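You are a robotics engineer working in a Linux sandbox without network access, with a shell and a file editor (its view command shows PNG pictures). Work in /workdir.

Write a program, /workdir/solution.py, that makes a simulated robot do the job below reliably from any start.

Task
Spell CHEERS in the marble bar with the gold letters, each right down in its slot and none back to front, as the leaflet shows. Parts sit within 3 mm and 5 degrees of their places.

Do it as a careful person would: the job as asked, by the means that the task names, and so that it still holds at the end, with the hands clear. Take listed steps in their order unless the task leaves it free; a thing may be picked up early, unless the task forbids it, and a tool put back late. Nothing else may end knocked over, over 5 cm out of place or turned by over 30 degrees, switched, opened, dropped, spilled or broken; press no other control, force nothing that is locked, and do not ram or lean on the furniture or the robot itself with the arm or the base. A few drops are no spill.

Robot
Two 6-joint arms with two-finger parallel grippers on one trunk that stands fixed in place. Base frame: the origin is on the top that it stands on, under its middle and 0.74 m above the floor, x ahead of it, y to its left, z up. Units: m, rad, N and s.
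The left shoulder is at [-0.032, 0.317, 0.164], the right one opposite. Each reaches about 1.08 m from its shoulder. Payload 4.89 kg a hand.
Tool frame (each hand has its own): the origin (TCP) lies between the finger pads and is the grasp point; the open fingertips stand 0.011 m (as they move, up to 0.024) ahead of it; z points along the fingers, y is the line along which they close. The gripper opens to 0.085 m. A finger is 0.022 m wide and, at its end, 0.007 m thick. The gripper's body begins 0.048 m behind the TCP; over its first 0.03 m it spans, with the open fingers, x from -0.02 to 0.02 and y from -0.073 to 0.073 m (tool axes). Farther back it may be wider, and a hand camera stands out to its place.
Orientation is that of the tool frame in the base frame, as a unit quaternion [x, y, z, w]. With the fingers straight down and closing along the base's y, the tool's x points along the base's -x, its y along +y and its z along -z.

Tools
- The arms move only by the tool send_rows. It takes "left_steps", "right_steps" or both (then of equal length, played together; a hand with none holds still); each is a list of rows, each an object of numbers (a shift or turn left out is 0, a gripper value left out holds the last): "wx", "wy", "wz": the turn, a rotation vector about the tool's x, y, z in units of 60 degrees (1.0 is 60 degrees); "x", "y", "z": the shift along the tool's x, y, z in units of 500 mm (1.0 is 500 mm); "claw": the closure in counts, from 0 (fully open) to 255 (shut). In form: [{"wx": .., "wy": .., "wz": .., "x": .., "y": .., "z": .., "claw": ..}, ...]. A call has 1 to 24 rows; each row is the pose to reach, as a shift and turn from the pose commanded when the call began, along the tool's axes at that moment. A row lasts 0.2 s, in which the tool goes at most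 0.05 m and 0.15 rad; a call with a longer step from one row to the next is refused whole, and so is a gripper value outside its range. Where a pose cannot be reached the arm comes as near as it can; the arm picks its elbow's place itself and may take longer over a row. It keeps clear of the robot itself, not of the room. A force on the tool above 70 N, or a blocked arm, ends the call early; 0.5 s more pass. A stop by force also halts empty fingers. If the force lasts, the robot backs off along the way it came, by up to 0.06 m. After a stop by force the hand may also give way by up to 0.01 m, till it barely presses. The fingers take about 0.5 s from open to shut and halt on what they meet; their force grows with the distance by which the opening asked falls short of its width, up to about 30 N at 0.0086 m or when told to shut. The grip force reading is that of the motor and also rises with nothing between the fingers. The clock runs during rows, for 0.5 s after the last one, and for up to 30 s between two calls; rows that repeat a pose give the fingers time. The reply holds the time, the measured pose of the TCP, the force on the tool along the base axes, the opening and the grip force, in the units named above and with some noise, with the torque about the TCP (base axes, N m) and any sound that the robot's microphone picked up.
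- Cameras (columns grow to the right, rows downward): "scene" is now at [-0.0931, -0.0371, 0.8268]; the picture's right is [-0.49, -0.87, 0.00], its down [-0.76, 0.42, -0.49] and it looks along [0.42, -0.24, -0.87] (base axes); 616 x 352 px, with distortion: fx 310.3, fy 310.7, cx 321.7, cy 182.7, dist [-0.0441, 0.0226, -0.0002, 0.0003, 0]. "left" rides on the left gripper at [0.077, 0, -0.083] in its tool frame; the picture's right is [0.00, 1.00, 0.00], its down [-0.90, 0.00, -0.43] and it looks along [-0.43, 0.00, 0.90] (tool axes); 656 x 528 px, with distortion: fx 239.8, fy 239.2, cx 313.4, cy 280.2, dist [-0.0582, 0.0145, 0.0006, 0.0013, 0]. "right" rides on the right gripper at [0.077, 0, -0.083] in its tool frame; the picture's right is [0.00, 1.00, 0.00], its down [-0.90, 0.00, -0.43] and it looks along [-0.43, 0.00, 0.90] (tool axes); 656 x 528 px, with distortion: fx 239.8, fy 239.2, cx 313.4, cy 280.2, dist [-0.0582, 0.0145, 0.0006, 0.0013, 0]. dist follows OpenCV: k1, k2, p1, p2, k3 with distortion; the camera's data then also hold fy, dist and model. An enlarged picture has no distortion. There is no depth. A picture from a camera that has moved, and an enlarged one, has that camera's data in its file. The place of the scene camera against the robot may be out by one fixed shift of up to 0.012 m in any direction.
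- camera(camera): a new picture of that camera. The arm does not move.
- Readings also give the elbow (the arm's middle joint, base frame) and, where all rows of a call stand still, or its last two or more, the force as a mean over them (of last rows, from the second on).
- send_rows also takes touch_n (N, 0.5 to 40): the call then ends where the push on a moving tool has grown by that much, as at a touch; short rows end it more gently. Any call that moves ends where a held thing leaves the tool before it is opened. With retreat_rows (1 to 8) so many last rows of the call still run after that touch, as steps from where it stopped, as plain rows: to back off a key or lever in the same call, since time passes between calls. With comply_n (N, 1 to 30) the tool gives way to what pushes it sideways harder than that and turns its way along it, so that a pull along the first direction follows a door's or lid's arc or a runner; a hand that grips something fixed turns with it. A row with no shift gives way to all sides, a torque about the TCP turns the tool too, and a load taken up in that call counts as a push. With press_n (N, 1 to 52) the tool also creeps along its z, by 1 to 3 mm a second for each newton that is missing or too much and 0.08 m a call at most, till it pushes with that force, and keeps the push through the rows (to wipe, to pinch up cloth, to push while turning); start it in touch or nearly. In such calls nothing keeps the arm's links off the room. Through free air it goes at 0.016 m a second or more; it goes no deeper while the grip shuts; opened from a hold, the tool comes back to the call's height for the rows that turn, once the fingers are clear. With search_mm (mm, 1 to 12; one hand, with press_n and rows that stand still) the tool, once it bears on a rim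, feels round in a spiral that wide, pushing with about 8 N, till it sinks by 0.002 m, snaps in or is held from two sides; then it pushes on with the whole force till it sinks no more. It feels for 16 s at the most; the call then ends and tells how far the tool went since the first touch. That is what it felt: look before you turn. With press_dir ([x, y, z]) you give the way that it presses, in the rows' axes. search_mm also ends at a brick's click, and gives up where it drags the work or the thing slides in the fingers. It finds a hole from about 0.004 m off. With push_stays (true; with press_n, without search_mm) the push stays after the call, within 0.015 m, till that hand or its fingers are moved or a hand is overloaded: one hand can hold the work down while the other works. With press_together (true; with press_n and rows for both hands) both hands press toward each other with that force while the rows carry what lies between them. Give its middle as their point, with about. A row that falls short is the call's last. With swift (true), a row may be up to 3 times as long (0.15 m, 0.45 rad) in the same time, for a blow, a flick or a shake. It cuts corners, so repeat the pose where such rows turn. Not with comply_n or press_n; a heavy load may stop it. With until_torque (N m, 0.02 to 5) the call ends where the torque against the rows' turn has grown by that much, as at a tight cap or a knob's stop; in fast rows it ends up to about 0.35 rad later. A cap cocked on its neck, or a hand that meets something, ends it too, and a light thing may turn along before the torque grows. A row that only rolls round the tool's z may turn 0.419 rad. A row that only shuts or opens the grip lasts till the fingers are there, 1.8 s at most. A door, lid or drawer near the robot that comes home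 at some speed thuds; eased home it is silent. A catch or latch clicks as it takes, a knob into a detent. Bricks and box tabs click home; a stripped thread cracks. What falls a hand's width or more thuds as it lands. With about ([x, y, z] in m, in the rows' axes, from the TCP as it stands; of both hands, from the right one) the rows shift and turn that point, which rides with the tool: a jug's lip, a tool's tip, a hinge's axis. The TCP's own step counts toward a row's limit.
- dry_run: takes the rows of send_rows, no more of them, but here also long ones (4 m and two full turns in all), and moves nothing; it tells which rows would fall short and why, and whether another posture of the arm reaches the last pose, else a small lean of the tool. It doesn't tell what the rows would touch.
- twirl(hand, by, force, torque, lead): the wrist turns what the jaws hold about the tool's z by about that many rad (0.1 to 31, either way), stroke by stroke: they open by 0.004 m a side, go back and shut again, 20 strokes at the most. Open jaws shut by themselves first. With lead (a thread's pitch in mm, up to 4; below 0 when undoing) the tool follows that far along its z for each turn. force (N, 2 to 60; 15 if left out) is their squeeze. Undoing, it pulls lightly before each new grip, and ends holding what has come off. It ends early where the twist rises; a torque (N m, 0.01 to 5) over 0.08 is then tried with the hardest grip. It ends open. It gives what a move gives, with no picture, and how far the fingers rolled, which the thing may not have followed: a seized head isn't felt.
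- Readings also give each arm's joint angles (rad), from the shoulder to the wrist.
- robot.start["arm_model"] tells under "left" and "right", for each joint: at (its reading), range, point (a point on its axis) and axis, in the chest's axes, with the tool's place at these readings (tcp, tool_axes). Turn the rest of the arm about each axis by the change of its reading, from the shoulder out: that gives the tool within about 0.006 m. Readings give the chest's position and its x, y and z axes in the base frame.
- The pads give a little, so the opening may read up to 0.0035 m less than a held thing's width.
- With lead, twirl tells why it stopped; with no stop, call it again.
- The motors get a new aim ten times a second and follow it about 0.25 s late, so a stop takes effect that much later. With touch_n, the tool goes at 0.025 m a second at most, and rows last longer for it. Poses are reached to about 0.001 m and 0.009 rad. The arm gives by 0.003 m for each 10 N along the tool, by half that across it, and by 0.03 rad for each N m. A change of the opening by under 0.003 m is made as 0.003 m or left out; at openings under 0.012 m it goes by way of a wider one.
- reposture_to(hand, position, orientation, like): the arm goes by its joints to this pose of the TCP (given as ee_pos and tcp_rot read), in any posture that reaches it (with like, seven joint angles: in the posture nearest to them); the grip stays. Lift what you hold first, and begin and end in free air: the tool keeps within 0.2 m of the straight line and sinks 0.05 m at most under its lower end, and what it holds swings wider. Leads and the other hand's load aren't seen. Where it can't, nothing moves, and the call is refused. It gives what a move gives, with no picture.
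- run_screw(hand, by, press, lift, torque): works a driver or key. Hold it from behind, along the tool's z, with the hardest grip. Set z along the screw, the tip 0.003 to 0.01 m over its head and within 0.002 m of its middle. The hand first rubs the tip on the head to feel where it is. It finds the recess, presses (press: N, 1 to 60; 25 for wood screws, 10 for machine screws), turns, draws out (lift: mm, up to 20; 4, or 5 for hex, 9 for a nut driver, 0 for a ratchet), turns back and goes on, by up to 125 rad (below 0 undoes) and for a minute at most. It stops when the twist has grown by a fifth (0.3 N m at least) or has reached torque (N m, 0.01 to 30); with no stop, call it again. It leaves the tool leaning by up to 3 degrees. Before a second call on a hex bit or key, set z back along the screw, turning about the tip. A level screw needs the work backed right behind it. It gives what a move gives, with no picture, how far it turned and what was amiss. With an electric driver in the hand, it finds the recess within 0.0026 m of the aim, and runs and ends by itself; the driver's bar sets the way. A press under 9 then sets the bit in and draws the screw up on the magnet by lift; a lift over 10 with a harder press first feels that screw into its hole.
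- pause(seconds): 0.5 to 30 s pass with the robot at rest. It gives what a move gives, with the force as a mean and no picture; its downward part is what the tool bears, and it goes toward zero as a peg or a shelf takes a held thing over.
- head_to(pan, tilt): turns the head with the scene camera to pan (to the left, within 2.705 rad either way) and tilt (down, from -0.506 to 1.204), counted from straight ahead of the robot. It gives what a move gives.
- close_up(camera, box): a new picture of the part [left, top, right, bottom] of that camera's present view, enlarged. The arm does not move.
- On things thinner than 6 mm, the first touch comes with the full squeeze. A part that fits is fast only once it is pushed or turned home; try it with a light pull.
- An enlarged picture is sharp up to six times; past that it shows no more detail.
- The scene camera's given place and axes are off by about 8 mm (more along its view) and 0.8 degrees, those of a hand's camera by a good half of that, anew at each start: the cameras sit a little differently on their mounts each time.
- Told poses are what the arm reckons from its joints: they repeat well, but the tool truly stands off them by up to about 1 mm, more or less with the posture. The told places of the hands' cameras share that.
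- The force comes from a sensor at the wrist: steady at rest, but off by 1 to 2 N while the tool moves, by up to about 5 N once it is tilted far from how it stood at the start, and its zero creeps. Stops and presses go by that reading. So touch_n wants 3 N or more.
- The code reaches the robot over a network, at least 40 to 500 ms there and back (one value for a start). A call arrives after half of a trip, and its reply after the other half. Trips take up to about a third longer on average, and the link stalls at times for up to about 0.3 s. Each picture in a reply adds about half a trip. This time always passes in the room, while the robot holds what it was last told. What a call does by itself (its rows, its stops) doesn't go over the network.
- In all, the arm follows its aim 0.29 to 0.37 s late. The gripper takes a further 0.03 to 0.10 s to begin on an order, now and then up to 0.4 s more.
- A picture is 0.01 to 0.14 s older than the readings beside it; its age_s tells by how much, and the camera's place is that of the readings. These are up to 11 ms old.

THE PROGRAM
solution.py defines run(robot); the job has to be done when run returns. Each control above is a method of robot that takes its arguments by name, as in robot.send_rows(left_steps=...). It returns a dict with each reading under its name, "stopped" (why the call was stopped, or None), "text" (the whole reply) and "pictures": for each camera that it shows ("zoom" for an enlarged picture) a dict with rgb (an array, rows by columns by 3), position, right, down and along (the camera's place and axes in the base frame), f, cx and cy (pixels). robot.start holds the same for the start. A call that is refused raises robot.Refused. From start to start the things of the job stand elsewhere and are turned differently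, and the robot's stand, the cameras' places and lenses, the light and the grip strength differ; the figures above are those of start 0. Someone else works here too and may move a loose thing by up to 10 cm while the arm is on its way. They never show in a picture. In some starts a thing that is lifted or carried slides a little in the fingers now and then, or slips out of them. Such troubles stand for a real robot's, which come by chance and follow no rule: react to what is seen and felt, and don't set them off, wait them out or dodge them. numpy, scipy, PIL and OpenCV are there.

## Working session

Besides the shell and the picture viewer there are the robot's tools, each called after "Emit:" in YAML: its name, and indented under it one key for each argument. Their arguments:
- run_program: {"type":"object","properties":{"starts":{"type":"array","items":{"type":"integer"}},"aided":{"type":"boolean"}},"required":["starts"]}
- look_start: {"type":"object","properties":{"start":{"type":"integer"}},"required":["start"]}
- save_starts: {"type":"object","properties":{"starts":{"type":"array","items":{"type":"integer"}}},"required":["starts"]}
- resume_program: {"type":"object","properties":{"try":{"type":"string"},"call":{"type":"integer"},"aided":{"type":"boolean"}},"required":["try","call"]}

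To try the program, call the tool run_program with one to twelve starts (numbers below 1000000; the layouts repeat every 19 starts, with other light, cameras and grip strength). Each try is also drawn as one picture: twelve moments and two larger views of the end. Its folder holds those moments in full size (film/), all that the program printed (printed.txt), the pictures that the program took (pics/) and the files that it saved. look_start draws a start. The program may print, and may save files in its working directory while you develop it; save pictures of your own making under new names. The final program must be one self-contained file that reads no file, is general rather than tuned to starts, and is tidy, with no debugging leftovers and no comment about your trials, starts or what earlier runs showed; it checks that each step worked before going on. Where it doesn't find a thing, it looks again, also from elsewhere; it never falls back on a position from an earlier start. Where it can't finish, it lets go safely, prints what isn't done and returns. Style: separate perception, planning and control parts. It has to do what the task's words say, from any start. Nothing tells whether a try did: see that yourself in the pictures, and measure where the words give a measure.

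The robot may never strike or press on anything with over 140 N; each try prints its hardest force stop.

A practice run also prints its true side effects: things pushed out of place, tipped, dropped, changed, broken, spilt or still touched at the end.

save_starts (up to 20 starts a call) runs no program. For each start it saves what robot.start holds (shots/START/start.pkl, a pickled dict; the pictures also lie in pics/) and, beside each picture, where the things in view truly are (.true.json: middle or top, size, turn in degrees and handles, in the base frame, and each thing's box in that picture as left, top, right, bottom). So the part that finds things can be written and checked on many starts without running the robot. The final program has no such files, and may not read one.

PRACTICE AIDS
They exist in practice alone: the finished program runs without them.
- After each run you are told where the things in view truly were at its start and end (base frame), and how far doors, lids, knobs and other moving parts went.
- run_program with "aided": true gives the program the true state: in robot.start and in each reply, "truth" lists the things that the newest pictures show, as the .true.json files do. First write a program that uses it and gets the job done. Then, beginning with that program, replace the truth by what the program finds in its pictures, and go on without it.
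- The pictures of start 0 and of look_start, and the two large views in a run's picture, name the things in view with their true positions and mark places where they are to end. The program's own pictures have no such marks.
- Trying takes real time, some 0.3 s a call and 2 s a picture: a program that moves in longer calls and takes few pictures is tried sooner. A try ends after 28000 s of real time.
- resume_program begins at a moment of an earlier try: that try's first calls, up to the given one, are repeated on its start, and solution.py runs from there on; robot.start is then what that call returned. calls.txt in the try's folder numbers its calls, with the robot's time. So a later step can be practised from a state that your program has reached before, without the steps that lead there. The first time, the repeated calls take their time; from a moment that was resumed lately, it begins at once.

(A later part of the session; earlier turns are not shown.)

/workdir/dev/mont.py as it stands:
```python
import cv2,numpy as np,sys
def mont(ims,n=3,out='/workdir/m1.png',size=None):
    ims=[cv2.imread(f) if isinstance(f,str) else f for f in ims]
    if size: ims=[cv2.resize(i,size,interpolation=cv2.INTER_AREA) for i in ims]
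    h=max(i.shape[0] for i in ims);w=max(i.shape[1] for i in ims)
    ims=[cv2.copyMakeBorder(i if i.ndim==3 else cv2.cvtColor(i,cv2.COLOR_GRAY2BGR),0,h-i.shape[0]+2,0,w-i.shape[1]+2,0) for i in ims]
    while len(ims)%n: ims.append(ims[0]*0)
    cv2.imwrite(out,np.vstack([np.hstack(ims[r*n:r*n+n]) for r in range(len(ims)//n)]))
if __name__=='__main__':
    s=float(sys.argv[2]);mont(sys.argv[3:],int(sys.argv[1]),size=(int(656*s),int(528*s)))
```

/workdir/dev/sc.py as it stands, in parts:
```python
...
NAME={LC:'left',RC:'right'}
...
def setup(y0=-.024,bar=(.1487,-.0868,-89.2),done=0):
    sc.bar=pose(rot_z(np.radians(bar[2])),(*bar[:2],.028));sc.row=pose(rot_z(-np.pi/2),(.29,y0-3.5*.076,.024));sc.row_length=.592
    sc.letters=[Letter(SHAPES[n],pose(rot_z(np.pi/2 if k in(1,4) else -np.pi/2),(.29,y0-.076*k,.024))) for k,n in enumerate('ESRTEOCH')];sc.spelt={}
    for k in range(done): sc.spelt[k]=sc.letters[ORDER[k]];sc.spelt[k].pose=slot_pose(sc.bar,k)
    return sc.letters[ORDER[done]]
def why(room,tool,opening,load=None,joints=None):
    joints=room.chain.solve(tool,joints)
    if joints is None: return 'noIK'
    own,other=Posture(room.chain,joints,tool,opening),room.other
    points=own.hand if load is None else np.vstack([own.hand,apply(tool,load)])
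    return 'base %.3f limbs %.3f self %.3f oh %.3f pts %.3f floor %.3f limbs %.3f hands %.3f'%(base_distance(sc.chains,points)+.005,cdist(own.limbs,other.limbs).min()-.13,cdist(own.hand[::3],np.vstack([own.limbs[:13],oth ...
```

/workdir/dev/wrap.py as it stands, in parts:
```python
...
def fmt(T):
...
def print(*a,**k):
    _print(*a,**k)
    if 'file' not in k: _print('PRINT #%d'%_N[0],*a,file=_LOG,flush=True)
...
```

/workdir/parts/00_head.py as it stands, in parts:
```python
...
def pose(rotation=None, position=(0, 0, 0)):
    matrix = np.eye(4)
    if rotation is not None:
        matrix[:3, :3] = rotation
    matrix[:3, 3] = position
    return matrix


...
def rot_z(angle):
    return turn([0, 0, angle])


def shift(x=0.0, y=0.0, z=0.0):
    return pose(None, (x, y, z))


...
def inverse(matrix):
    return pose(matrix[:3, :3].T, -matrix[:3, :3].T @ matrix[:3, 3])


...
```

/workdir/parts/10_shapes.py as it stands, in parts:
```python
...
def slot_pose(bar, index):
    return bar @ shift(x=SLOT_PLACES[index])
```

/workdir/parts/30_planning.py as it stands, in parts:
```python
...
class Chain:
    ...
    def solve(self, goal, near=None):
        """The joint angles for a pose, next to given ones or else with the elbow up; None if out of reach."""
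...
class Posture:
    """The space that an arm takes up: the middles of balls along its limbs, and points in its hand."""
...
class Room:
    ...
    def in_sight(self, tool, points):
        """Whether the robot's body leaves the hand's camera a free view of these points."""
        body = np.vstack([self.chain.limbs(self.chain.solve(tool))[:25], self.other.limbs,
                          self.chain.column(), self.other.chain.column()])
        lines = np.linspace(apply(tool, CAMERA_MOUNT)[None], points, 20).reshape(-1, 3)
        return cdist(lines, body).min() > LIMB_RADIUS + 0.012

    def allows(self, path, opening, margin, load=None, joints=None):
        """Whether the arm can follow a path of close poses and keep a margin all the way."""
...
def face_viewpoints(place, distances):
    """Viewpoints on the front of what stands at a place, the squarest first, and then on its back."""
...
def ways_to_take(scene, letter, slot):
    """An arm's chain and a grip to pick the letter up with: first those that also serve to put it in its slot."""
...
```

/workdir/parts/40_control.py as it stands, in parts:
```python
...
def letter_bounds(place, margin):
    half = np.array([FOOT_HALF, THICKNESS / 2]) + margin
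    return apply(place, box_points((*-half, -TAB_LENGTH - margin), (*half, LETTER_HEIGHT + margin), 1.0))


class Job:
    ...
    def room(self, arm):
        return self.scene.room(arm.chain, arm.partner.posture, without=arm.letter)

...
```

```bash
cd /workdir && cat dev/wrap.py dev/sc.py dev/t8.py dev/ed.py dev/lib.py
```

```text
# ---- DEV ONLY ----
import time as _t, traceback as _tb, pickle as _pk
_LOG=open('log.txt','w');_J=[]
np.set_printoptions(precision=4,suppress=True,linewidth=170)
def log(*a): print(*a,file=_LOG,flush=True)
def fmt(T):
    if isinstance(T,np.ndarray) and T.shape==(4,4): return '(%.1f %.1f %.1f | %.1f %.1f %.1f)'%(*T[:3,3]*1000,*Rotation.from_matrix(T[:3,:3]).as_euler('xyz',degrees=True))
    if isinstance(T,Letter): return T.shape.name+fmt(T.pose)
    if isinstance(T,Grip): return 'G%.0f'%(T.width*1000)+fmt(T.pose)
    if isinstance(T,Shape): return T.name
    if isinstance(T,Arm): return T.side
    if isinstance(T,(tuple,list)): return '['+' '.join(map(fmt,T[:8]))+']'
    if isinstance(T,dict): return '{'+' '.join('%s:%s'%(k,fmt(v)) for k,v in T.items())+'}'
    if isinstance(T,(float,np.floating)): return '%.4g'%T
    if isinstance(T,(View,Room,Job,Scene)) or hasattr(T,'__next__'): return type(T).__name__[0]+str(getattr(T,'n',''))
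    return str(T)[:120]
_D=[0];_N=[0]
def _trace(owner,name,after=None,args=True):
    f=owner[name] if isinstance(owner,dict) else getattr(owner,name,None)
    if f is None: return
    def g(*a,**k):
        _D[0]+=1;n=_N[0]
        try: r=f(*a,**k)
        except Exception as e: log('  '*_D[0]+'!!',name,'#%d'%_N[0],repr(e)[:150]);raise
        finally: _D[0]-=1
        log('  '*_D[0]+name,'#%d-%d'%(n,_N[0]),fmt(a) if args else '','->',fmt(r),after(a,r) if after else '');return r
    if isinstance(owner,dict): owner[name]=g
    else: setattr(owner,name,g)
def _truth(near=None):
    T=_J[0].arms[0].link.readings.get('truth') or []
    if near is not None: T=sorted([t for t in T if 'letter' in t['name']],key=lambda t:np.linalg.norm(t['centre']-near))[:1]
    else: T=[t for t in T if 'marble' in t['name']]
    return ' '.join('TRUE %s %s %s'%(t['name'][0],t['centre'],{k:v for k,v in t.items() if k in('yaw','tilt','roll','pitch')}) for t in T)
def _lt(l):
    if l is None: return ''
    c=apply(l.pose,(0,0,.0305));return fmt(l)+' mid %s '%c+_truth(c)
_call=Link.call
def _c(self,name,**k):
    r=_call(self,name,**k);_N[0]+=1
    ex=[l[:150] for l in r['text'].split('\n') if not l.startswith(('left_','right_','chest','clock','head')) and 'allow a turn' not in l and 'every row is in reach' not in l and name not in('camera','close_up') and l.strip()]
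    ex=[l for l in ex if not l.startswith('stops so far')]
    for sd in('left','right'):
        if sd+'_steps' in k and name=='send_rows' and (ex or np.linalg.norm(r[sd+'_wrist_force'])>5): ex.append('F %s T %s w %s at %s'%(r[sd+'_wrist_force'],r[sd+'_ft_torque'],r[sd+'_gripper_width'],r[sd+'_ee_pos']))
    if ex: log('  '*_D[0]+'   @%d'%_N[0],name,{a:b for a,b in k.items() if 'steps' not in a},ex)
    return r
Link.call=_c
_vi=View.__init__
def _v(self,*a): _vi(self,*a);self.n=_N[0]
View.__init__=_v
_ji=Job.__init__
def _j(self,r): _ji(self,r);_J.append(self)
Job.__init__=_j
G=globals()
for _n in ('find_bar','find_row','recognise','gold_lumps','find_loose','find_in_hand'): _trace(G,_n,args=False)
_trace(Job,'calibrate',lambda a,r:fmt(a[1].camera.mount_error)+fmt(a[0].scene.bar)+_truth(),False)
for _n in ('track_bar','locate_bar'): _trace(Job,_n,lambda a,r:fmt(a[0].scene.bar)+_truth())
for _n in ('drag_bar','set_letter','read_rack','survey','back_off','put_down','approach','hand_over','pick_up','put_in'): _trace(Job,_n)
_trace(Job,'find',lambda a,r:_lt(a[1]),False)
_trace(Job,'close_on',lambda a,r:_lt(a[2]),False)
for _n in ('bring','line_up','lower'): _trace(Job,_n,lambda a,r:_lt(a[1].letter)+(fmt(a[2].correction[:3,3]*1000) if len(a)>3 else fmt(a[1].partner.tool)),False)
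for _n in ('feel','press_down'): _trace(Arm,_n,lambda a,r:fmt(a[0].tool)+' F %s'%a[0].reading('wrist_force'))
_mv=Arm.move
def _m(self,w,pace=None):
    if self.letter is not None and len(w)>1: log('  '*_D[0]+'   carry #%d'%_N[0],' '.join('%.0f,%.0f,%.0f'%tuple(p[:3,3]*1000) for p in [self.tool]+w))
    return _mv(self,w,pace)
Arm.move=_m
_print=print
def print(*a,**k):
    _print(*a,**k)
    if 'file' not in k: _print('PRINT #%d'%_N[0],*a,file=_LOG,flush=True)
_run=run
def run(robot):
    t=_t.time()
    try: _run(robot)
    except Exception: log(_tb.format_exc());print('CRASH',_tb.format_exc()[-400:])
    j=_J[0];log('real %.0f cpu %.0f clock %s'%(_t.time()-t,_t.process_time(),j.arms[0].link.readings['clock']))
    _pk.dump({a.side:(a.camera.cast,a.camera.mount_error) for a in j.arms},open('cams.pkl','wb'))
exec(open('/workdir/dev/lib.py').read())
st=pickle.load(open('/workdir/shots/12/start.pkl','rb'))
class R: start=st
j=Job(R());sc=j.scene;LC,RC=sc.chains
NAME={LC:'left',RC:'right'}
ORDER=[6,7,0,4,2,1]
def setup(y0=-.024,bar=(.1487,-.0868,-89.2),done=0):
    sc.bar=pose(rot_z(np.radians(bar[2])),(*bar[:2],.028));sc.row=pose(rot_z(-np.pi/2),(.29,y0-3.5*.076,.024));sc.row_length=.592
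    sc.letters=[Letter(SHAPES[n],pose(rot_z(np.pi/2 if k in(1,4) else -np.pi/2),(.29,y0-.076*k,.024))) for k,n in enumerate('ESRTEOCH')];sc.spelt={}
    for k in range(done): sc.spelt[k]=sc.letters[ORDER[k]];sc.spelt[k].pose=slot_pose(sc.bar,k)
    return sc.letters[ORDER[done]]
def why(room,tool,opening,load=None,joints=None):
    joints=room.chain.solve(tool,joints)
    if joints is None: return 'noIK'
    own,other=Posture(room.chain,joints,tool,opening),room.other
    points=own.hand if load is None else np.vstack([own.hand,apply(tool,load)])
    return 'base %.3f limbs %.3f self %.3f oh %.3f pts %.3f floor %.3f limbs %.3f hands %.3f'%(base_distance(sc.chains,points)+.005,cdist(own.limbs,other.limbs).min()-.13,cdist(own.hand[::3],np.vstack([own.limbs[:13],other.limbs])).min()-.087,cdist(other.hand[::3],own.limbs).min()-.087,block_distance(room.blocks,points),points[:,2].min(),block_distance(room.blocks,own.limbs)-.06,cdist(points[::3],other.hand[::3]).min()-.01)
exec(open('/workdir/dev/sc.py').read())
for y0,bar in ((-.024,(.1487,-.0868,-89.2)),(-.074,(.1607,-.0893,-86.3))):
  for ix in range(6):
    L=setup(y0,bar,ix);slot=slot_pose(sc.bar,ix);t=time.time()
    ch,g=next(ways_to_take(sc,L,slot));room=sc.room(ch,without=L);hold=inverse(g.pose)
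    start=shift(z=.052)@L.pose@g.pose;goal=slot@shift(y=.052,z=.045)@g.pose
    skin=apply(hold,L.shape.skin);load=np.vstack([skin,skin[::2]+(0,0,SLIDE)])
    w=next(routes(room,start,ch.solve(start),goal,.014,load,lanes(sc.row,start,goal)),None)
    print(L.shape.name,NAME[ch],fmt(g.pose),w and ' '.join('%.0f,%.0f,%.0f'%tuple(p[:3,3]*1000) for p in [w[0],w[-2]]),'%.1fs'%(time.time()-t))
    L.pose=goal@hold;oc=sc.chains[1-sc.chains.index(ch)];r2=sc.room(oc,Posture(ch,ch.solve(goal),goal,.014));t=time.time()
    pts=np.vstack([letter_bounds(p,0)[::2] for p in (L.pose,slot)])
    for k,v in enumerate(face_viewpoints(slot@pose(rot_z(np.pi)),(.42,.48,.36))):
        if r2.allows([v],.03,.012) and r2.in_sight(v,pts):
            w=next(routes(r2,oc.parked.tool,oc.solve(oc.parked.tool),v,.03),None)
            if w: print('   watch',k,fmt(v),len(w),'%.1fs'%(time.time()-t));break
    else: print('   NO WATCH')
def sub(f,old,new):
    p='/workdir/parts/'+{'h':'00_head','s':'10_shapes','v':'20_perception','p':'30_planning','c':'40_control'}[f]+'.py';s=open(p).read()
    assert s.count(old)==1,(s.count(old),old[:80]);open(p,'w').write(s.replace(old,new))
def between(f,a,b,new):
    p='/workdir/parts/'+{'h':'00_head','s':'10_shapes','v':'20_perception','p':'30_planning','c':'40_control'}[f]+'.py';s=open(p).read()
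    assert s.count(a)==1,(s.count(a),a);i=s.index(a);j=s.index(b,i+1) if b else len(s);open(p,'w').write(s[:i]+new+s[j:])
import sys,glob,json,time,pickle
sys.path[:0]=['/workdir/dev','/workdir']
for _f in sorted(glob.glob('/workdir/parts/*.py')): exec(compile(open(_f).read(),_f,'exec'))
from mont import mont
np.set_printoptions(precision=4,suppress=True,linewidth=170)
def pic(f):
    f=f.replace('.png','');p=json.load(open(f+'.json'));p['rgb']=cv2.imread(f+'.png')[:,:,::-1].copy();return p
def view(f,cam=None):
    p=pic(f);v=View(p,cam or Camera(p));v.rgb=p['rgb'];return v
def overlay(v,items,floor=-1,k=1):
    im=cv2.resize(v.rgb[:,:,::-1],None,fx=k,fy=k,interpolation=cv2.INTER_CUBIC)
    for shape,place in items:
        m,low=silhouette(v,shape,place,floor,k)
        cv2.drawContours(im,cv2.findContours(m,cv2.RETR_LIST,cv2.CHAIN_APPROX_NONE)[0],-1,(255,0,0),1,offset=tuple(int(a) for a in low*k+(k-1)//2))
    return im
def fmt(T):
    return '(%.1f %.1f %.1f | %.1f %.1f %.1f)'%(*T[:3,3]*1000,*Rotation.from_matrix(T[:3,:3]).as_euler('xyz',degrees=True))
```

```bash
cd /workdir; cat > dev/t10.py <<'E'
exec(open('/workdir/dev/sc.py').read())
print(LC.base,RC.base,fmt(LC.parked.tool),fmt(RC.parked.tool))
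for y0,bar in ((-.024,(.1487,-.0868,-89.2)),):
    ix=5
    L=setup(y0,bar,ix);slot=slot_pose(sc.bar,ix);t=time.time()
    print(fmt(slot))
    for ch,g in itertools.islice(ways_to_take(sc,L,slot),8): print(NAME[ch],fmt(g.pose))
    ch,g=next(ways_to_take(sc,L,slot));room=sc.room(ch,without=L);hold=inverse(g.pose)
    goal=slot@shift(y=.052,z=.045)@g.pose
    print('goal',fmt(goal))
    L.pose=goal@hold;oc=sc.chains[1-sc.chains.index(ch)];r2=sc.room(oc,Posture(ch,ch.solve(goal),goal,.014));t=time.time()
    pts=np.vstack([letter_bounds(p,0)[::2] for p in (L.pose,slot)])
    for k,v in enumerate(face_viewpoints(slot@pose(rot_z(np.pi)),(.42,.48,.36))):
        a=r2.allows([v],.03,.012)
        if a or k<12: print(k,fmt(v),why(r2,v,.03),a,a and r2.in_sight(v,pts))
E
python3 dev/t10.py
```

```text
[0.0599 0.4199 0.    ] [ 0.0599 -0.4201  0.    ] (461.7 285.9 405.1 | -180.0 -0.0 -180.0) (-260.4 -697.3 405.1 | 180.0 -0.0 22.4)
(151.0 -251.8 28.0 | 0.0 0.0 -89.2)
left (0.0 0.0 56.0 | 180.0 0.0 -0.0)
left (0.0 0.0 56.0 | 180.0 0.0 180.0)
left (0.0 0.0 56.0 | 180.0 -17.2 180.0)
right (0.0 0.0 56.0 | 180.0 -17.2 -0.0)
left (0.0 0.0 56.0 | 180.0 -17.2 -0.0)
right (0.0 0.0 56.0 | 180.0 17.2 180.0)
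left (0.0 0.0 56.0 | 180.0 17.2 180.0)
right (0.0 0.0 56.0 | 180.0 -34.4 -0.0)
goal (203.0 -251.1 129.0 | 180.0 0.0 -89.2)
0 (353.3 -249.0 348.3 | 180.0 48.7 0.8) noIK False False
1 (398.4 -248.3 387.9 | 180.0 48.7 0.8) noIK False False
2 (308.3 -249.6 308.7 | 180.0 48.7 0.8) noIK False False
3 (405.0 -248.2 302.5 | 180.0 60.2 0.8) noIK False False
4 (457.0 -247.5 332.3 | 180.0 60.2 0.8) noIK False False
5 (352.9 -249.0 272.6 | 180.0 60.2 0.8) noIK False False
6 (347.8 -299.1 348.3 | 180.0 48.7 -13.5) noIK False False
7 (391.6 -309.6 387.9 | 180.0 48.7 -13.5) noIK False False
8 (303.9 -288.6 308.7 | 180.0 48.7 -13.5) noIK False False
9 (398.0 -311.2 302.5 | 180.0 60.2 -13.5) noIK False False
10 (448.6 -323.4 332.3 | 180.0 60.2 -13.5) noIK False False
11 (347.4 -299.0 272.6 | 180.0 60.2 -13.5) noIK False False
81 (-51.3 -254.6 348.3 | 180.0 48.7 -179.2) base 0.082 limbs 0.163 self 0.120 oh 0.150 pts 0.286 floor 0.325 limbs 0.201 hands 0.192 True True
82 (-96.4 -255.2 387.9 | 180.0 48.7 -179.2) base 0.114 limbs 0.182 self 0.161 oh 0.149 pts 0.346 floor 0.364 limbs 0.203 hands 0.251 True True
83 (-6.3 -254.0 308.7 | 180.0 48.7 -179.2) base 0.057 limbs 0.132 self 0.091 oh 0.151 pts 0.227 floor 0.285 limbs 0.198 hands 0.132 True True
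84 (-103.0 -255.3 302.5 | 180.0 60.2 -179.2) base 0.108 limbs 0.170 self 0.163 oh 0.148 pts 0.291 floor 0.259 limbs 0.204 hands 0.217 True True
85 (-155.0 -256.1 332.3 | 180.0 60.2 -179.2) base 0.147 limbs 0.184 self 0.186 oh 0.147 pts 0.351 floor 0.288 limbs 0.205 hands 0.276 True True
86 (-50.9 -254.6 272.6 | 180.0 60.2 -179.2) base 0.076 limbs 0.146 self 0.131 oh 0.150 pts 0.232 floor 0.229 limbs 0.202 hands 0.158 True True
87 (-45.7 -204.5 348.3 | 180.0 48.7 166.5) base 0.117 limbs 0.161 self 0.099 oh 0.151 pts 0.279 floor 0.325 limbs 0.196 hands 0.188 True True
88 (-89.6 -193.9 387.9 | 180.0 48.7 166.5) base 0.148 limbs 0.181 self 0.139 oh 0.151 pts 0.337 floor 0.364 limbs 0.199 hands 0.248 True True
89 (-1.9 -215.0 308.7 | 180.0 48.7 166.5) base 0.089 limbs 0.120 self 0.073 oh 0.150 pts 0.221 floor 0.285 limbs 0.193 hands 0.128 True True
90 (-96.0 -192.4 302.5 | 180.0 60.2 166.5) base 0.152 limbs 0.168 self 0.155 oh 0.151 pts 0.280 floor 0.259 limbs 0.200 hands 0.213 True True
91 (-146.6 -180.2 332.3 | 180.0 60.2 166.5) base 0.193 limbs 0.181 self 0.197 oh 0.150 pts 0.339 floor 0.288 limbs 0.202 hands 0.272 True True
92 (-45.4 -204.6 272.6 | 180.0 60.2 166.5) base 0.117 limbs 0.137 self 0.122 oh 0.151 pts 0.223 floor 0.229 limbs 0.198 hands 0.154 True True
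93 (-44.3 -304.6 348.3 | -180.0 48.7 -164.9) base 0.070 limbs 0.158 self 0.136 oh 0.148 pts 0.287 floor 0.325 limbs 0.205 hands 0.188 True True
94 (-87.9 -316.3 387.9 | -180.0 48.7 -164.9) base 0.109 limbs 0.174 self 0.168 oh 0.145 pts 0.346 floor 0.364 limbs 0.206 hands 0.248 True True
95 (-0.8 -292.8 308.7 | -180.0 48.7 -164.9) base 0.030 limbs 0.132 self 0.096 oh 0.150 pts 0.227 floor 0.285 limbs 0.202 hands 0.129 True True
96 (-94.2 -318.1 302.5 | 180.0 60.2 -164.9) base 0.062 limbs 0.162 self 0.132 oh 0.143 pts 0.299 floor 0.259 limbs 0.207 hands 0.213 True True
97 (-144.4 -331.6 332.3 | 180.0 60.2 -164.9) base 0.099 limbs 0.175 self 0.160 oh 0.140 pts 0.359 floor 0.288 limbs 0.207 hands 0.272 True True
98 (-44.0 -304.5 272.6 | 180.0 60.2 -164.9) base 0.033 limbs 0.140 self 0.097 oh 0.146 pts 0.239 floor 0.229 limbs 0.206 hands 0.154 True True
99 (-27.9 -157.3 348.3 | 180.0 48.7 152.2) base 0.154 limbs 0.144 self 0.077 oh 0.150 pts 0.265 floor 0.325 limbs 0.190 hands 0.183 True True
100 (-67.8 -136.2 387.9 | 180.0 48.7 152.2) base 0.188 limbs 0.141 self 0.116 oh 0.150 pts 0.320 floor 0.364 limbs 0.193 hands 0.241 True True
101 (11.9 -178.3 308.7 | 180.0 48.7 152.2) base 0.124 limbs 0.101 self 0.053 oh 0.148 pts 0.210 floor 0.285 limbs 0.187 hands 0.126 True True
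102 (-73.6 -133.1 302.5 | 180.0 60.2 152.2) base 0.193 limbs 0.112 self 0.133 oh 0.151 pts 0.260 floor 0.259 limbs 0.194 hands 0.210 True True
103 (-119.6 -108.8 332.3 | 180.0 60.2 152.2) base 0.236 limbs 0.115 self 0.174 oh 0.151 pts 0.314 floor 0.288 limbs 0.196 hands 0.270 True True
104 (-27.6 -157.4 272.6 | 180.0 60.2 152.2) base 0.153 limbs 0.111 self 0.102 oh 0.150 pts 0.206 floor 0.229 limbs 0.192 hands 0.151 True True
107 (14.0 -329.1 308.7 | -180.0 48.7 -150.6) base 0.030 limbs 0.129 self 0.084 oh 0.148 pts 0.219 floor 0.285 limbs 0.169 hands 0.126 True True
111 (8.4 -253.8 382.9 | 180.0 37.2 -179.2) base 0.103 limbs 0.165 self 0.066 oh 0.150 pts 0.274 floor 0.358 limbs 0.191 hands 0.166 True True
112 (-27.9 -254.3 430.6 | 180.0 37.2 -179.2) base 0.151 limbs 0.195 self 0.104 oh 0.151 pts 0.334 floor 0.406 limbs 0.196 hands 0.225 True True
113 (44.7 -253.3 335.1 | 180.0 37.2 -179.2) base 0.055 limbs 0.119 self 0.040 oh 0.145 pts 0.214 floor 0.310 limbs 0.184 hands 0.109 True True
114 (12.3 -218.4 382.9 | 180.0 37.2 166.5) base 0.103 limbs 0.160 self 0.046 oh 0.148 pts 0.270 floor 0.358 limbs 0.187 hands 0.160 True True
115 (-23.0 -209.9 430.6 | 180.0 37.2 166.5) base 0.151 limbs 0.191 self 0.084 oh 0.150 pts 0.330 floor 0.406 limbs 0.191 hands 0.219 True True
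116 (47.6 -226.9 335.1 | 180.0 37.2 166.5) base 0.074 limbs 0.111 self 0.026 oh 0.141 pts 0.210 floor 0.310 limbs 0.181 hands 0.103 True True
117 (13.3 -289.0 382.9 | 180.0 37.2 -164.9) base 0.103 limbs 0.168 self 0.077 oh 0.151 pts 0.270 floor 0.358 limbs 0.194 hands 0.162 True True
118 (-21.8 -298.5 430.6 | 180.0 37.2 -164.9) base 0.151 limbs 0.197 self 0.119 oh 0.151 pts 0.330 floor 0.406 limbs 0.200 hands 0.221 True True
119 (48.3 -279.5 335.1 | 180.0 37.2 -164.9) base 0.055 limbs 0.129 self 0.048 oh 0.145 pts 0.210 floor 0.310 limbs 0.185 hands 0.104 True True
120 (1.0 -115.9 348.3 | 180.0 48.7 137.8) base 0.187 limbs 0.087 self 0.054 oh 0.143 pts 0.248 floor 0.325 limbs 0.183 hands 0.173 True True
121 (-32.4 -85.7 387.9 | 180.0 48.7 137.8) base 0.224 limbs 0.069 self 0.093 oh 0.147 pts 0.299 floor 0.364 limbs 0.186 hands 0.231 True True
122 (34.4 -146.2 308.7 | 180.0 48.7 137.8) base 0.152 limbs 0.082 self 0.034 oh 0.140 pts 0.198 floor 0.285 limbs 0.180 hands 0.117 True True
123 (-37.3 -81.3 302.5 | 180.0 60.2 137.8) base 0.229 limbs 0.020 self 0.111 oh 0.148 pts 0.232 floor 0.259 limbs 0.188 hands 0.208 True True
124 (-75.8 -46.3 332.3 | 180.0 60.2 137.8) base 0.275 limbs 0.008 self 0.097 oh 0.149 pts 0.280 floor 0.288 limbs 0.190 hands 0.265 True True
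125 (1.3 -116.2 272.6 | 180.0 60.2 137.8) base 0.186 limbs 0.058 self 0.083 oh 0.145 pts 0.185 floor 0.229 limbs 0.185 hands 0.150 True True
132 (24.9 -185.1 382.9 | 180.0 37.2 152.2) base 0.116 limbs 0.144 self 0.025 oh 0.141 pts 0.264 floor 0.358 limbs 0.182 hands 0.152 True True
133 (-7.2 -168.2 430.6 | 180.0 37.2 152.2) base 0.151 limbs 0.178 self 0.063 oh 0.146 pts 0.324 floor 0.406 limbs 0.186 hands 0.211 True True
134 (57.0 -202.1 335.1 | 180.0 37.2 152.2) base 0.096 limbs 0.091 self 0.007 oh 0.135 pts 0.204 floor 0.310 limbs 0.177 hands 0.094 True True
135 (26.8 -321.9 382.9 | 180.0 37.2 -150.6) base 0.103 limbs 0.175 self 0.079 oh 0.151 pts 0.264 floor 0.358 limbs 0.195 hands 0.158 True True
136 (-4.8 -339.8 430.6 | 180.0 37.2 -150.6) base 0.151 limbs 0.195 self 0.121 oh 0.149 pts 0.324 floor 0.406 limbs 0.203 hands 0.217 True True
137 (58.4 -304.1 335.1 | 180.0 37.2 -150.6) base 0.055 limbs 0.145 self 0.043 oh 0.127 pts 0.204 floor 0.310 limbs 0.170 hands 0.099 True True
138 (45.3 -156.0 382.9 | 180.0 37.2 137.8) base 0.143 limbs 0.109 self 0.002 oh 0.134 pts 0.257 floor 0.358 limbs 0.176 hands 0.145 True True
139 (18.4 -131.6 430.6 | 180.0 37.2 137.8) base 0.170 limbs 0.108 self 0.041 oh 0.138 pts 0.317 floor 0.406 limbs 0.179 hands 0.204 True True
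146 (64.2 -120.6 308.7 | 180.0 48.7 123.5) base 0.177 limbs 0.026 self 0.015 oh 0.130 pts 0.186 floor 0.285 limbs 0.173 hands 0.107 True True
149 (39.5 -83.4 272.6 | 180.0 60.2 123.5) base 0.214 limbs 0.011 self 0.065 oh 0.136 pts 0.163 floor 0.229 limbs 0.177 hands 0.143 True True
151 (20.2 -461.8 387.9 | -180.0 48.7 -121.9) base 0.109 limbs 0.055 self 0.090 oh 0.088 pts 0.321 floor 0.364 limbs 0.146 hands 0.205 True False
153 (16.8 -467.4 302.5 | -180.0 60.2 -121.9) base 0.026 limbs 0.059 self 0.045 oh 0.085 pts 0.275 floor 0.259 limbs 0.136 hands 0.172 True False
154 (-10.7 -511.6 332.3 | -180.0 60.2 -121.9) base 0.056 limbs 0.085 self 0.071 oh 0.086 pts 0.334 floor 0.288 limbs 0.127 hands 0.229 True False
157 (52.2 -102.6 430.6 | 180.0 37.2 123.5) base 0.197 limbs 0.047 self 0.020 oh 0.129 pts 0.306 floor 0.406 limbs 0.172 hands 0.198 True True
```

```bash
cd /workdir && cat > dev/t10.py <<'E'
exec(open('/workdir/dev/sc.py').read())
print(RC.limits.T)
lim=RC.limits.copy()
for y0,bar in ((-.024,(.1487,-.0868,-89.2)),):
  for ix in (3,5):
    L=setup(y0,bar,ix);slot=slot_pose(sc.bar,ix);t=time.time()
    RC.limits=lim*5+[-5,5]
    for k,v in enumerate(face_viewpoints(slot@pose(rot_z(np.pi)),(.42,))):
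        if k<27: print(k,fmt(v),RC.solve(v))
E
python3 dev/t10.py; python3 dev/t8.py
```

```text
[[-2.8271 -1.5181  0.1749 -1.0119 -2.8271 -2.9143]
 [ 2.8271  1.8148  2.7223  4.6248  2.8271  2.9143]]
0 (351.5 -117.0 348.3 | 180.0 48.7 0.8) [ 0.333   0.2072  1.3599  0.7427  1.3328 -2.9269]
1 (403.1 -116.3 302.5 | 180.0 60.2 0.8) [ 0.2927  0.4303  1.2467  0.6442  1.3297 -3.    ]
2 (345.9 -167.1 348.3 | 180.0 48.7 -13.5) [ 0.1599  0.0698  1.5203  0.7803  1.2768 -2.8723]
3 (396.1 -179.2 302.5 | 180.0 60.2 -13.5) [ 0.105   0.2834  1.4509  0.7103  1.2764 -2.9667]
4 (344.5 -67.0 348.3 | 180.0 48.7 15.1) [ 0.4946  0.3272  1.2034  0.6939  1.3981 -2.9877]
5 (394.4 -53.5 302.5 | 180.0 60.2 15.1) [ 0.4674  0.5642  1.0424  0.5656  1.3945 -3.0392]
6 (328.1 -214.3 348.3 | 180.0 48.7 -27.8) [-0.0311 -0.0865  1.6776  0.7946  1.2343 -2.8292]
7 (373.8 -238.5 302.5 | 180.0 60.2 -27.8) [-0.1022  0.1219  1.6491  0.7543  1.2399 -2.9432]
8 (325.4 -20.3 348.3 | 180.0 48.7 29.4) [ 0.6482  0.4279  1.0609  0.6433  1.47   -3.0526]
9 (370.4 5.1 302.5 | 180.0 60.2 29.4) [ 0.6332  0.6847  0.8447  0.4825  1.4674 -3.082 ]
10 (291.8 -117.8 382.9 | 180.0 37.2 0.8) [ 0.3976 -0.0105  1.4683  0.8438  1.3423 -2.8306]
11 (287.9 -153.2 382.9 | 180.0 37.2 -13.5) [ 0.2493 -0.1319  1.5849  0.8611  1.2845 -2.7439]
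12 (286.9 -82.6 382.9 | 180.0 37.2 15.1) [ 0.5376  0.0922  1.3574  0.8177  1.4065 -2.9216]
13 (299.1 -255.7 348.3 | 180.0 48.7 -42.2) [-0.2515 -0.2633  1.8224  0.7702  1.2132 -2.8071]
14 (337.4 -290.3 302.5 | 180.0 60.2 -42.2) [-0.3405 -0.0573  1.835   0.7632  1.2299 -2.9366]
15 (295.3 20.2 348.3 | 180.0 48.7 43.8) [ 0.7959  0.506   0.9438  0.6001  1.5468 -3.1204]
16 (332.6 55.9 302.5 | 180.0 60.2 43.8) [ 0.7924  0.7879  0.6657  0.4039  1.546  -3.1273]
17 (275.3 -186.4 382.9 | 180.0 37.2 -27.8) [ 0.0885 -0.2717  1.6993  0.8596  1.2356 -2.6656]
18 (273.4 -49.7 382.9 | 180.0 37.2 29.4) [ 0.6717  0.1752  1.2597  0.791   1.4755 -3.0155]
19 (254.9 -215.6 382.9 | 180.0 37.2 -42.2) [-0.0937 -0.4305  1.8027  0.8255  1.1997 -2.6043]
20 (252.2 -21.1 382.9 | 180.0 37.2 43.8) [ 0.8012  0.2368  1.1832  0.7703  1.5482 -3.1118]
21 (260.9 -288.5 348.3 | 180.0 48.7 -56.5) [-0.5265 -0.4627  1.9439  0.6859  1.231  -2.8258]
22 (289.4 -331.6 302.5 | 180.0 60.2 -56.5) [-0.6317 -0.2581  2.0001  0.7202  1.265  -2.9595]
23 (256.1 52.0 348.3 | 180.0 48.7 58.1) [0.939  0.5563 0.8659 0.5736 1.627  3.0922]
24 (283.4 95.8 302.5 | -180.0 60.2 58.1) [0.9469 0.8647 0.527  0.3428 1.6289 3.1083]
25 (227.9 -238.7 382.9 | 180.0 37.2 -56.5) [-0.3184 -0.6085  1.8839  0.7372  1.1867 -2.581 ]
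26 (224.6 1.3 382.9 | 180.0 37.2 58.1) [0.9268 0.2747 1.135  0.7616 1.6234 3.0723]
0 (353.3 -249.0 348.3 | 180.0 48.7 0.8) [ 0.0822  0.0707  1.5127  0.7346  1.5195 -3.0964]
1 (405.0 -248.2 302.5 | 180.0 60.2 0.8) [ 0.0726  0.3086  1.4143  0.6737  1.5199 -3.1123]
2 (347.8 -299.1 348.3 | 180.0 48.7 -13.5) [-0.1212 -0.0148  1.6011  0.7396  1.4846 -3.0655]
3 (398.0 -311.2 302.5 | 180.0 60.2 -13.5) [-0.1385  0.2209  1.5274  0.7004  1.4861 -3.0928]
4 (346.4 -199.0 348.3 | 180.0 48.7 15.1) [ 0.273   0.1403  1.4349  0.7253  1.564  -3.1355]
5 (396.2 -185.5 302.5 | 180.0 60.2 15.1) [ 0.2717  0.3817  1.3139  0.6457  1.564  -3.1376]
6 (329.9 -346.3 348.3 | 180.0 48.7 -27.8) [-0.3422 -0.1147  1.6943  0.7348  1.4629 -3.0462]
7 (375.6 -370.4 302.5 | 180.0 60.2 -27.8) [-0.3657  0.1206  1.6466  0.7204  1.4664 -3.0814]
8 (327.2 -152.3 348.3 | 180.0 48.7 29.4) [0.4545 0.1926 1.3733 0.7169 1.6154 3.1024]
9 (372.2 -126.9 302.5 | 180.0 60.2 29.4) [0.4621 0.438  1.2333 0.6219 1.6157 3.1159]
10 (293.6 -249.8 382.9 | 180.0 37.2 0.8) [ 0.0987 -0.1721  1.6068  0.7865  1.5195 -3.074 ]
11 (289.7 -285.1 382.9 | 180.0 37.2 -13.5) [-0.0909 -0.2515  1.6686  0.7722  1.4831 -3.0256]
12 (288.7 -214.6 382.9 | 180.0 37.2 15.1) [ 0.275  -0.1084  1.5524  0.7941  1.5641 -3.1327]
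13 (301.0 -387.6 348.3 | 180.0 48.7 -42.2) [-0.5884 -0.2275  1.7863  0.7143  1.46   -3.0437]
14 (339.3 -422.3 302.5 | 180.0 60.2 -42.2) [-0.6151  0.0097  1.7655  0.7284  1.4659 -3.0811]
15 (297.1 -111.8 348.3 | 180.0 48.7 43.8) [0.6293 0.2256 1.3336 0.7137 1.6718 3.0525]
16 (334.4 -76.1 302.5 | 180.0 60.2 43.8) [0.6462 0.4744 1.1797 0.607  1.673  3.0829]
17 (277.1 -318.4 382.9 | 180.0 37.2 -27.8) [-0.2995 -0.3458  1.7331  0.7458  1.4583 -2.9923]
18 (275.2 -181.7 382.9 | 180.0 37.2 29.4) [ 0.4418 -0.0613  1.51    0.8     1.6144  3.0842]
19 (256.7 -347.6 382.9 | 180.0 37.2 -42.2) [-0.537  -0.4536  1.7947  0.7007  1.4508 -2.9823]
20 (254.0 -153.1 382.9 | 180.0 37.2 43.8) [ 0.6014 -0.0317  1.4829  0.8076  1.6689  3.0119]
21 (262.7 -420.5 348.3 | 180.0 48.7 -56.5) [-0.8712 -0.3508  1.8712  0.6737  1.4845 -3.0655]
22 (291.2 -463.6 302.5 | 180.0 60.2 -56.5) [-0.8947 -0.1094  1.8779  0.7204  1.4915 -3.0959]
23 (258.0 -80.0 348.3 | 180.0 48.7 58.1) [0.799  0.2392 1.3177 0.7185 1.7317 2.9986]
24 (285.2 -36.1 302.5 | -180.0 60.2 58.1) [0.8256 0.4902 1.1565 0.6045 1.7339 3.0471]
25 (229.7 -370.7 382.9 | 180.0 37.2 -56.5) [-0.8219 -0.5739  1.848   0.6306  1.4717 -3.0103]
26 (226.4 -130.7 382.9 | 180.0 37.2 58.1) [ 0.7553 -0.0202  1.4737  0.8198  1.7262  2.9342]
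C right (-12.0 0.0 56.0 | 180.0 0.0 -0.0) 256,-468,152 256,91,152 0.1s
   watch 0 (348.7 81.0 348.3 | 180.0 48.7 0.8) 10 0.0s
H right (-12.0 0.0 56.0 | 180.0 0.0 -0.0) 256,-544,152 256,25,152 0.1s
   watch 0 (349.7 15.0 348.3 | 180.0 48.7 0.8) 9 0.0s
E right (0.0 0.0 56.0 | 180.0 0.0 -0.0) 230,-24,132 230,-53,132 0.0s
   watch 0 (350.6 -51.0 348.3 | 180.0 48.7 0.8) 9 0.0s
E right (0.0 0.0 56.0 | 180.0 0.0 -0.0) 245,-328,132 245,-119,132 0.1s
   watch 0 (351.5 -117.0 348.3 | 180.0 48.7 0.8) 9 0.0s
R right (0.0 0.0 56.0 | 180.0 0.0 -0.0) 230,-176,132 230,-185,132 0.0s
   watch 0 (352.4 -183.0 348.3 | 180.0 48.7 0.8) 9 0.0s
S left (0.0 0.0 56.0 | 180.0 0.0 -0.0) 230,-100,132 230,-251,132 0.1s
   NO WATCH
C right (-12.0 0.0 56.0 | 180.0 17.2 0.0) 290,-518,262 201,91,262 0.2s
   watch 0 (352.0 88.4 348.3 | 180.0 48.7 3.7) 10 0.0s
H right (-12.0 0.0 56.0 | 180.0 0.0 -0.0) 256,-594,152 256,25,152 0.1s
   watch 0 (356.3 22.6 348.3 | 180.0 48.7 3.7) 9 0.0s
E right (0.0 0.0 56.0 | 180.0 0.0 -0.0) 230,-74,132 230,-53,132 0.0s
   watch 0 (360.5 -43.3 348.3 | 180.0 48.7 3.7) 9 0.0s
E right (0.0 0.0 56.0 | 180.0 0.0 -0.0) 290,-378,262 215,-119,262 0.1s
   watch 0 (364.8 -109.2 348.3 | 180.0 48.7 3.7) 9 0.0s
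R right (0.0 0.0 56.0 | 180.0 0.0 -0.0) 230,-226,132 230,-185,132 0.0s
   watch 12 (359.5 -125.5 348.3 | 180.0 48.7 18.0) 9 0.1s
S left (0.0 0.0 56.0 | 180.0 0.0 -0.0) 230,-150,132 230,-251,132 0.1s
   NO WATCH
```

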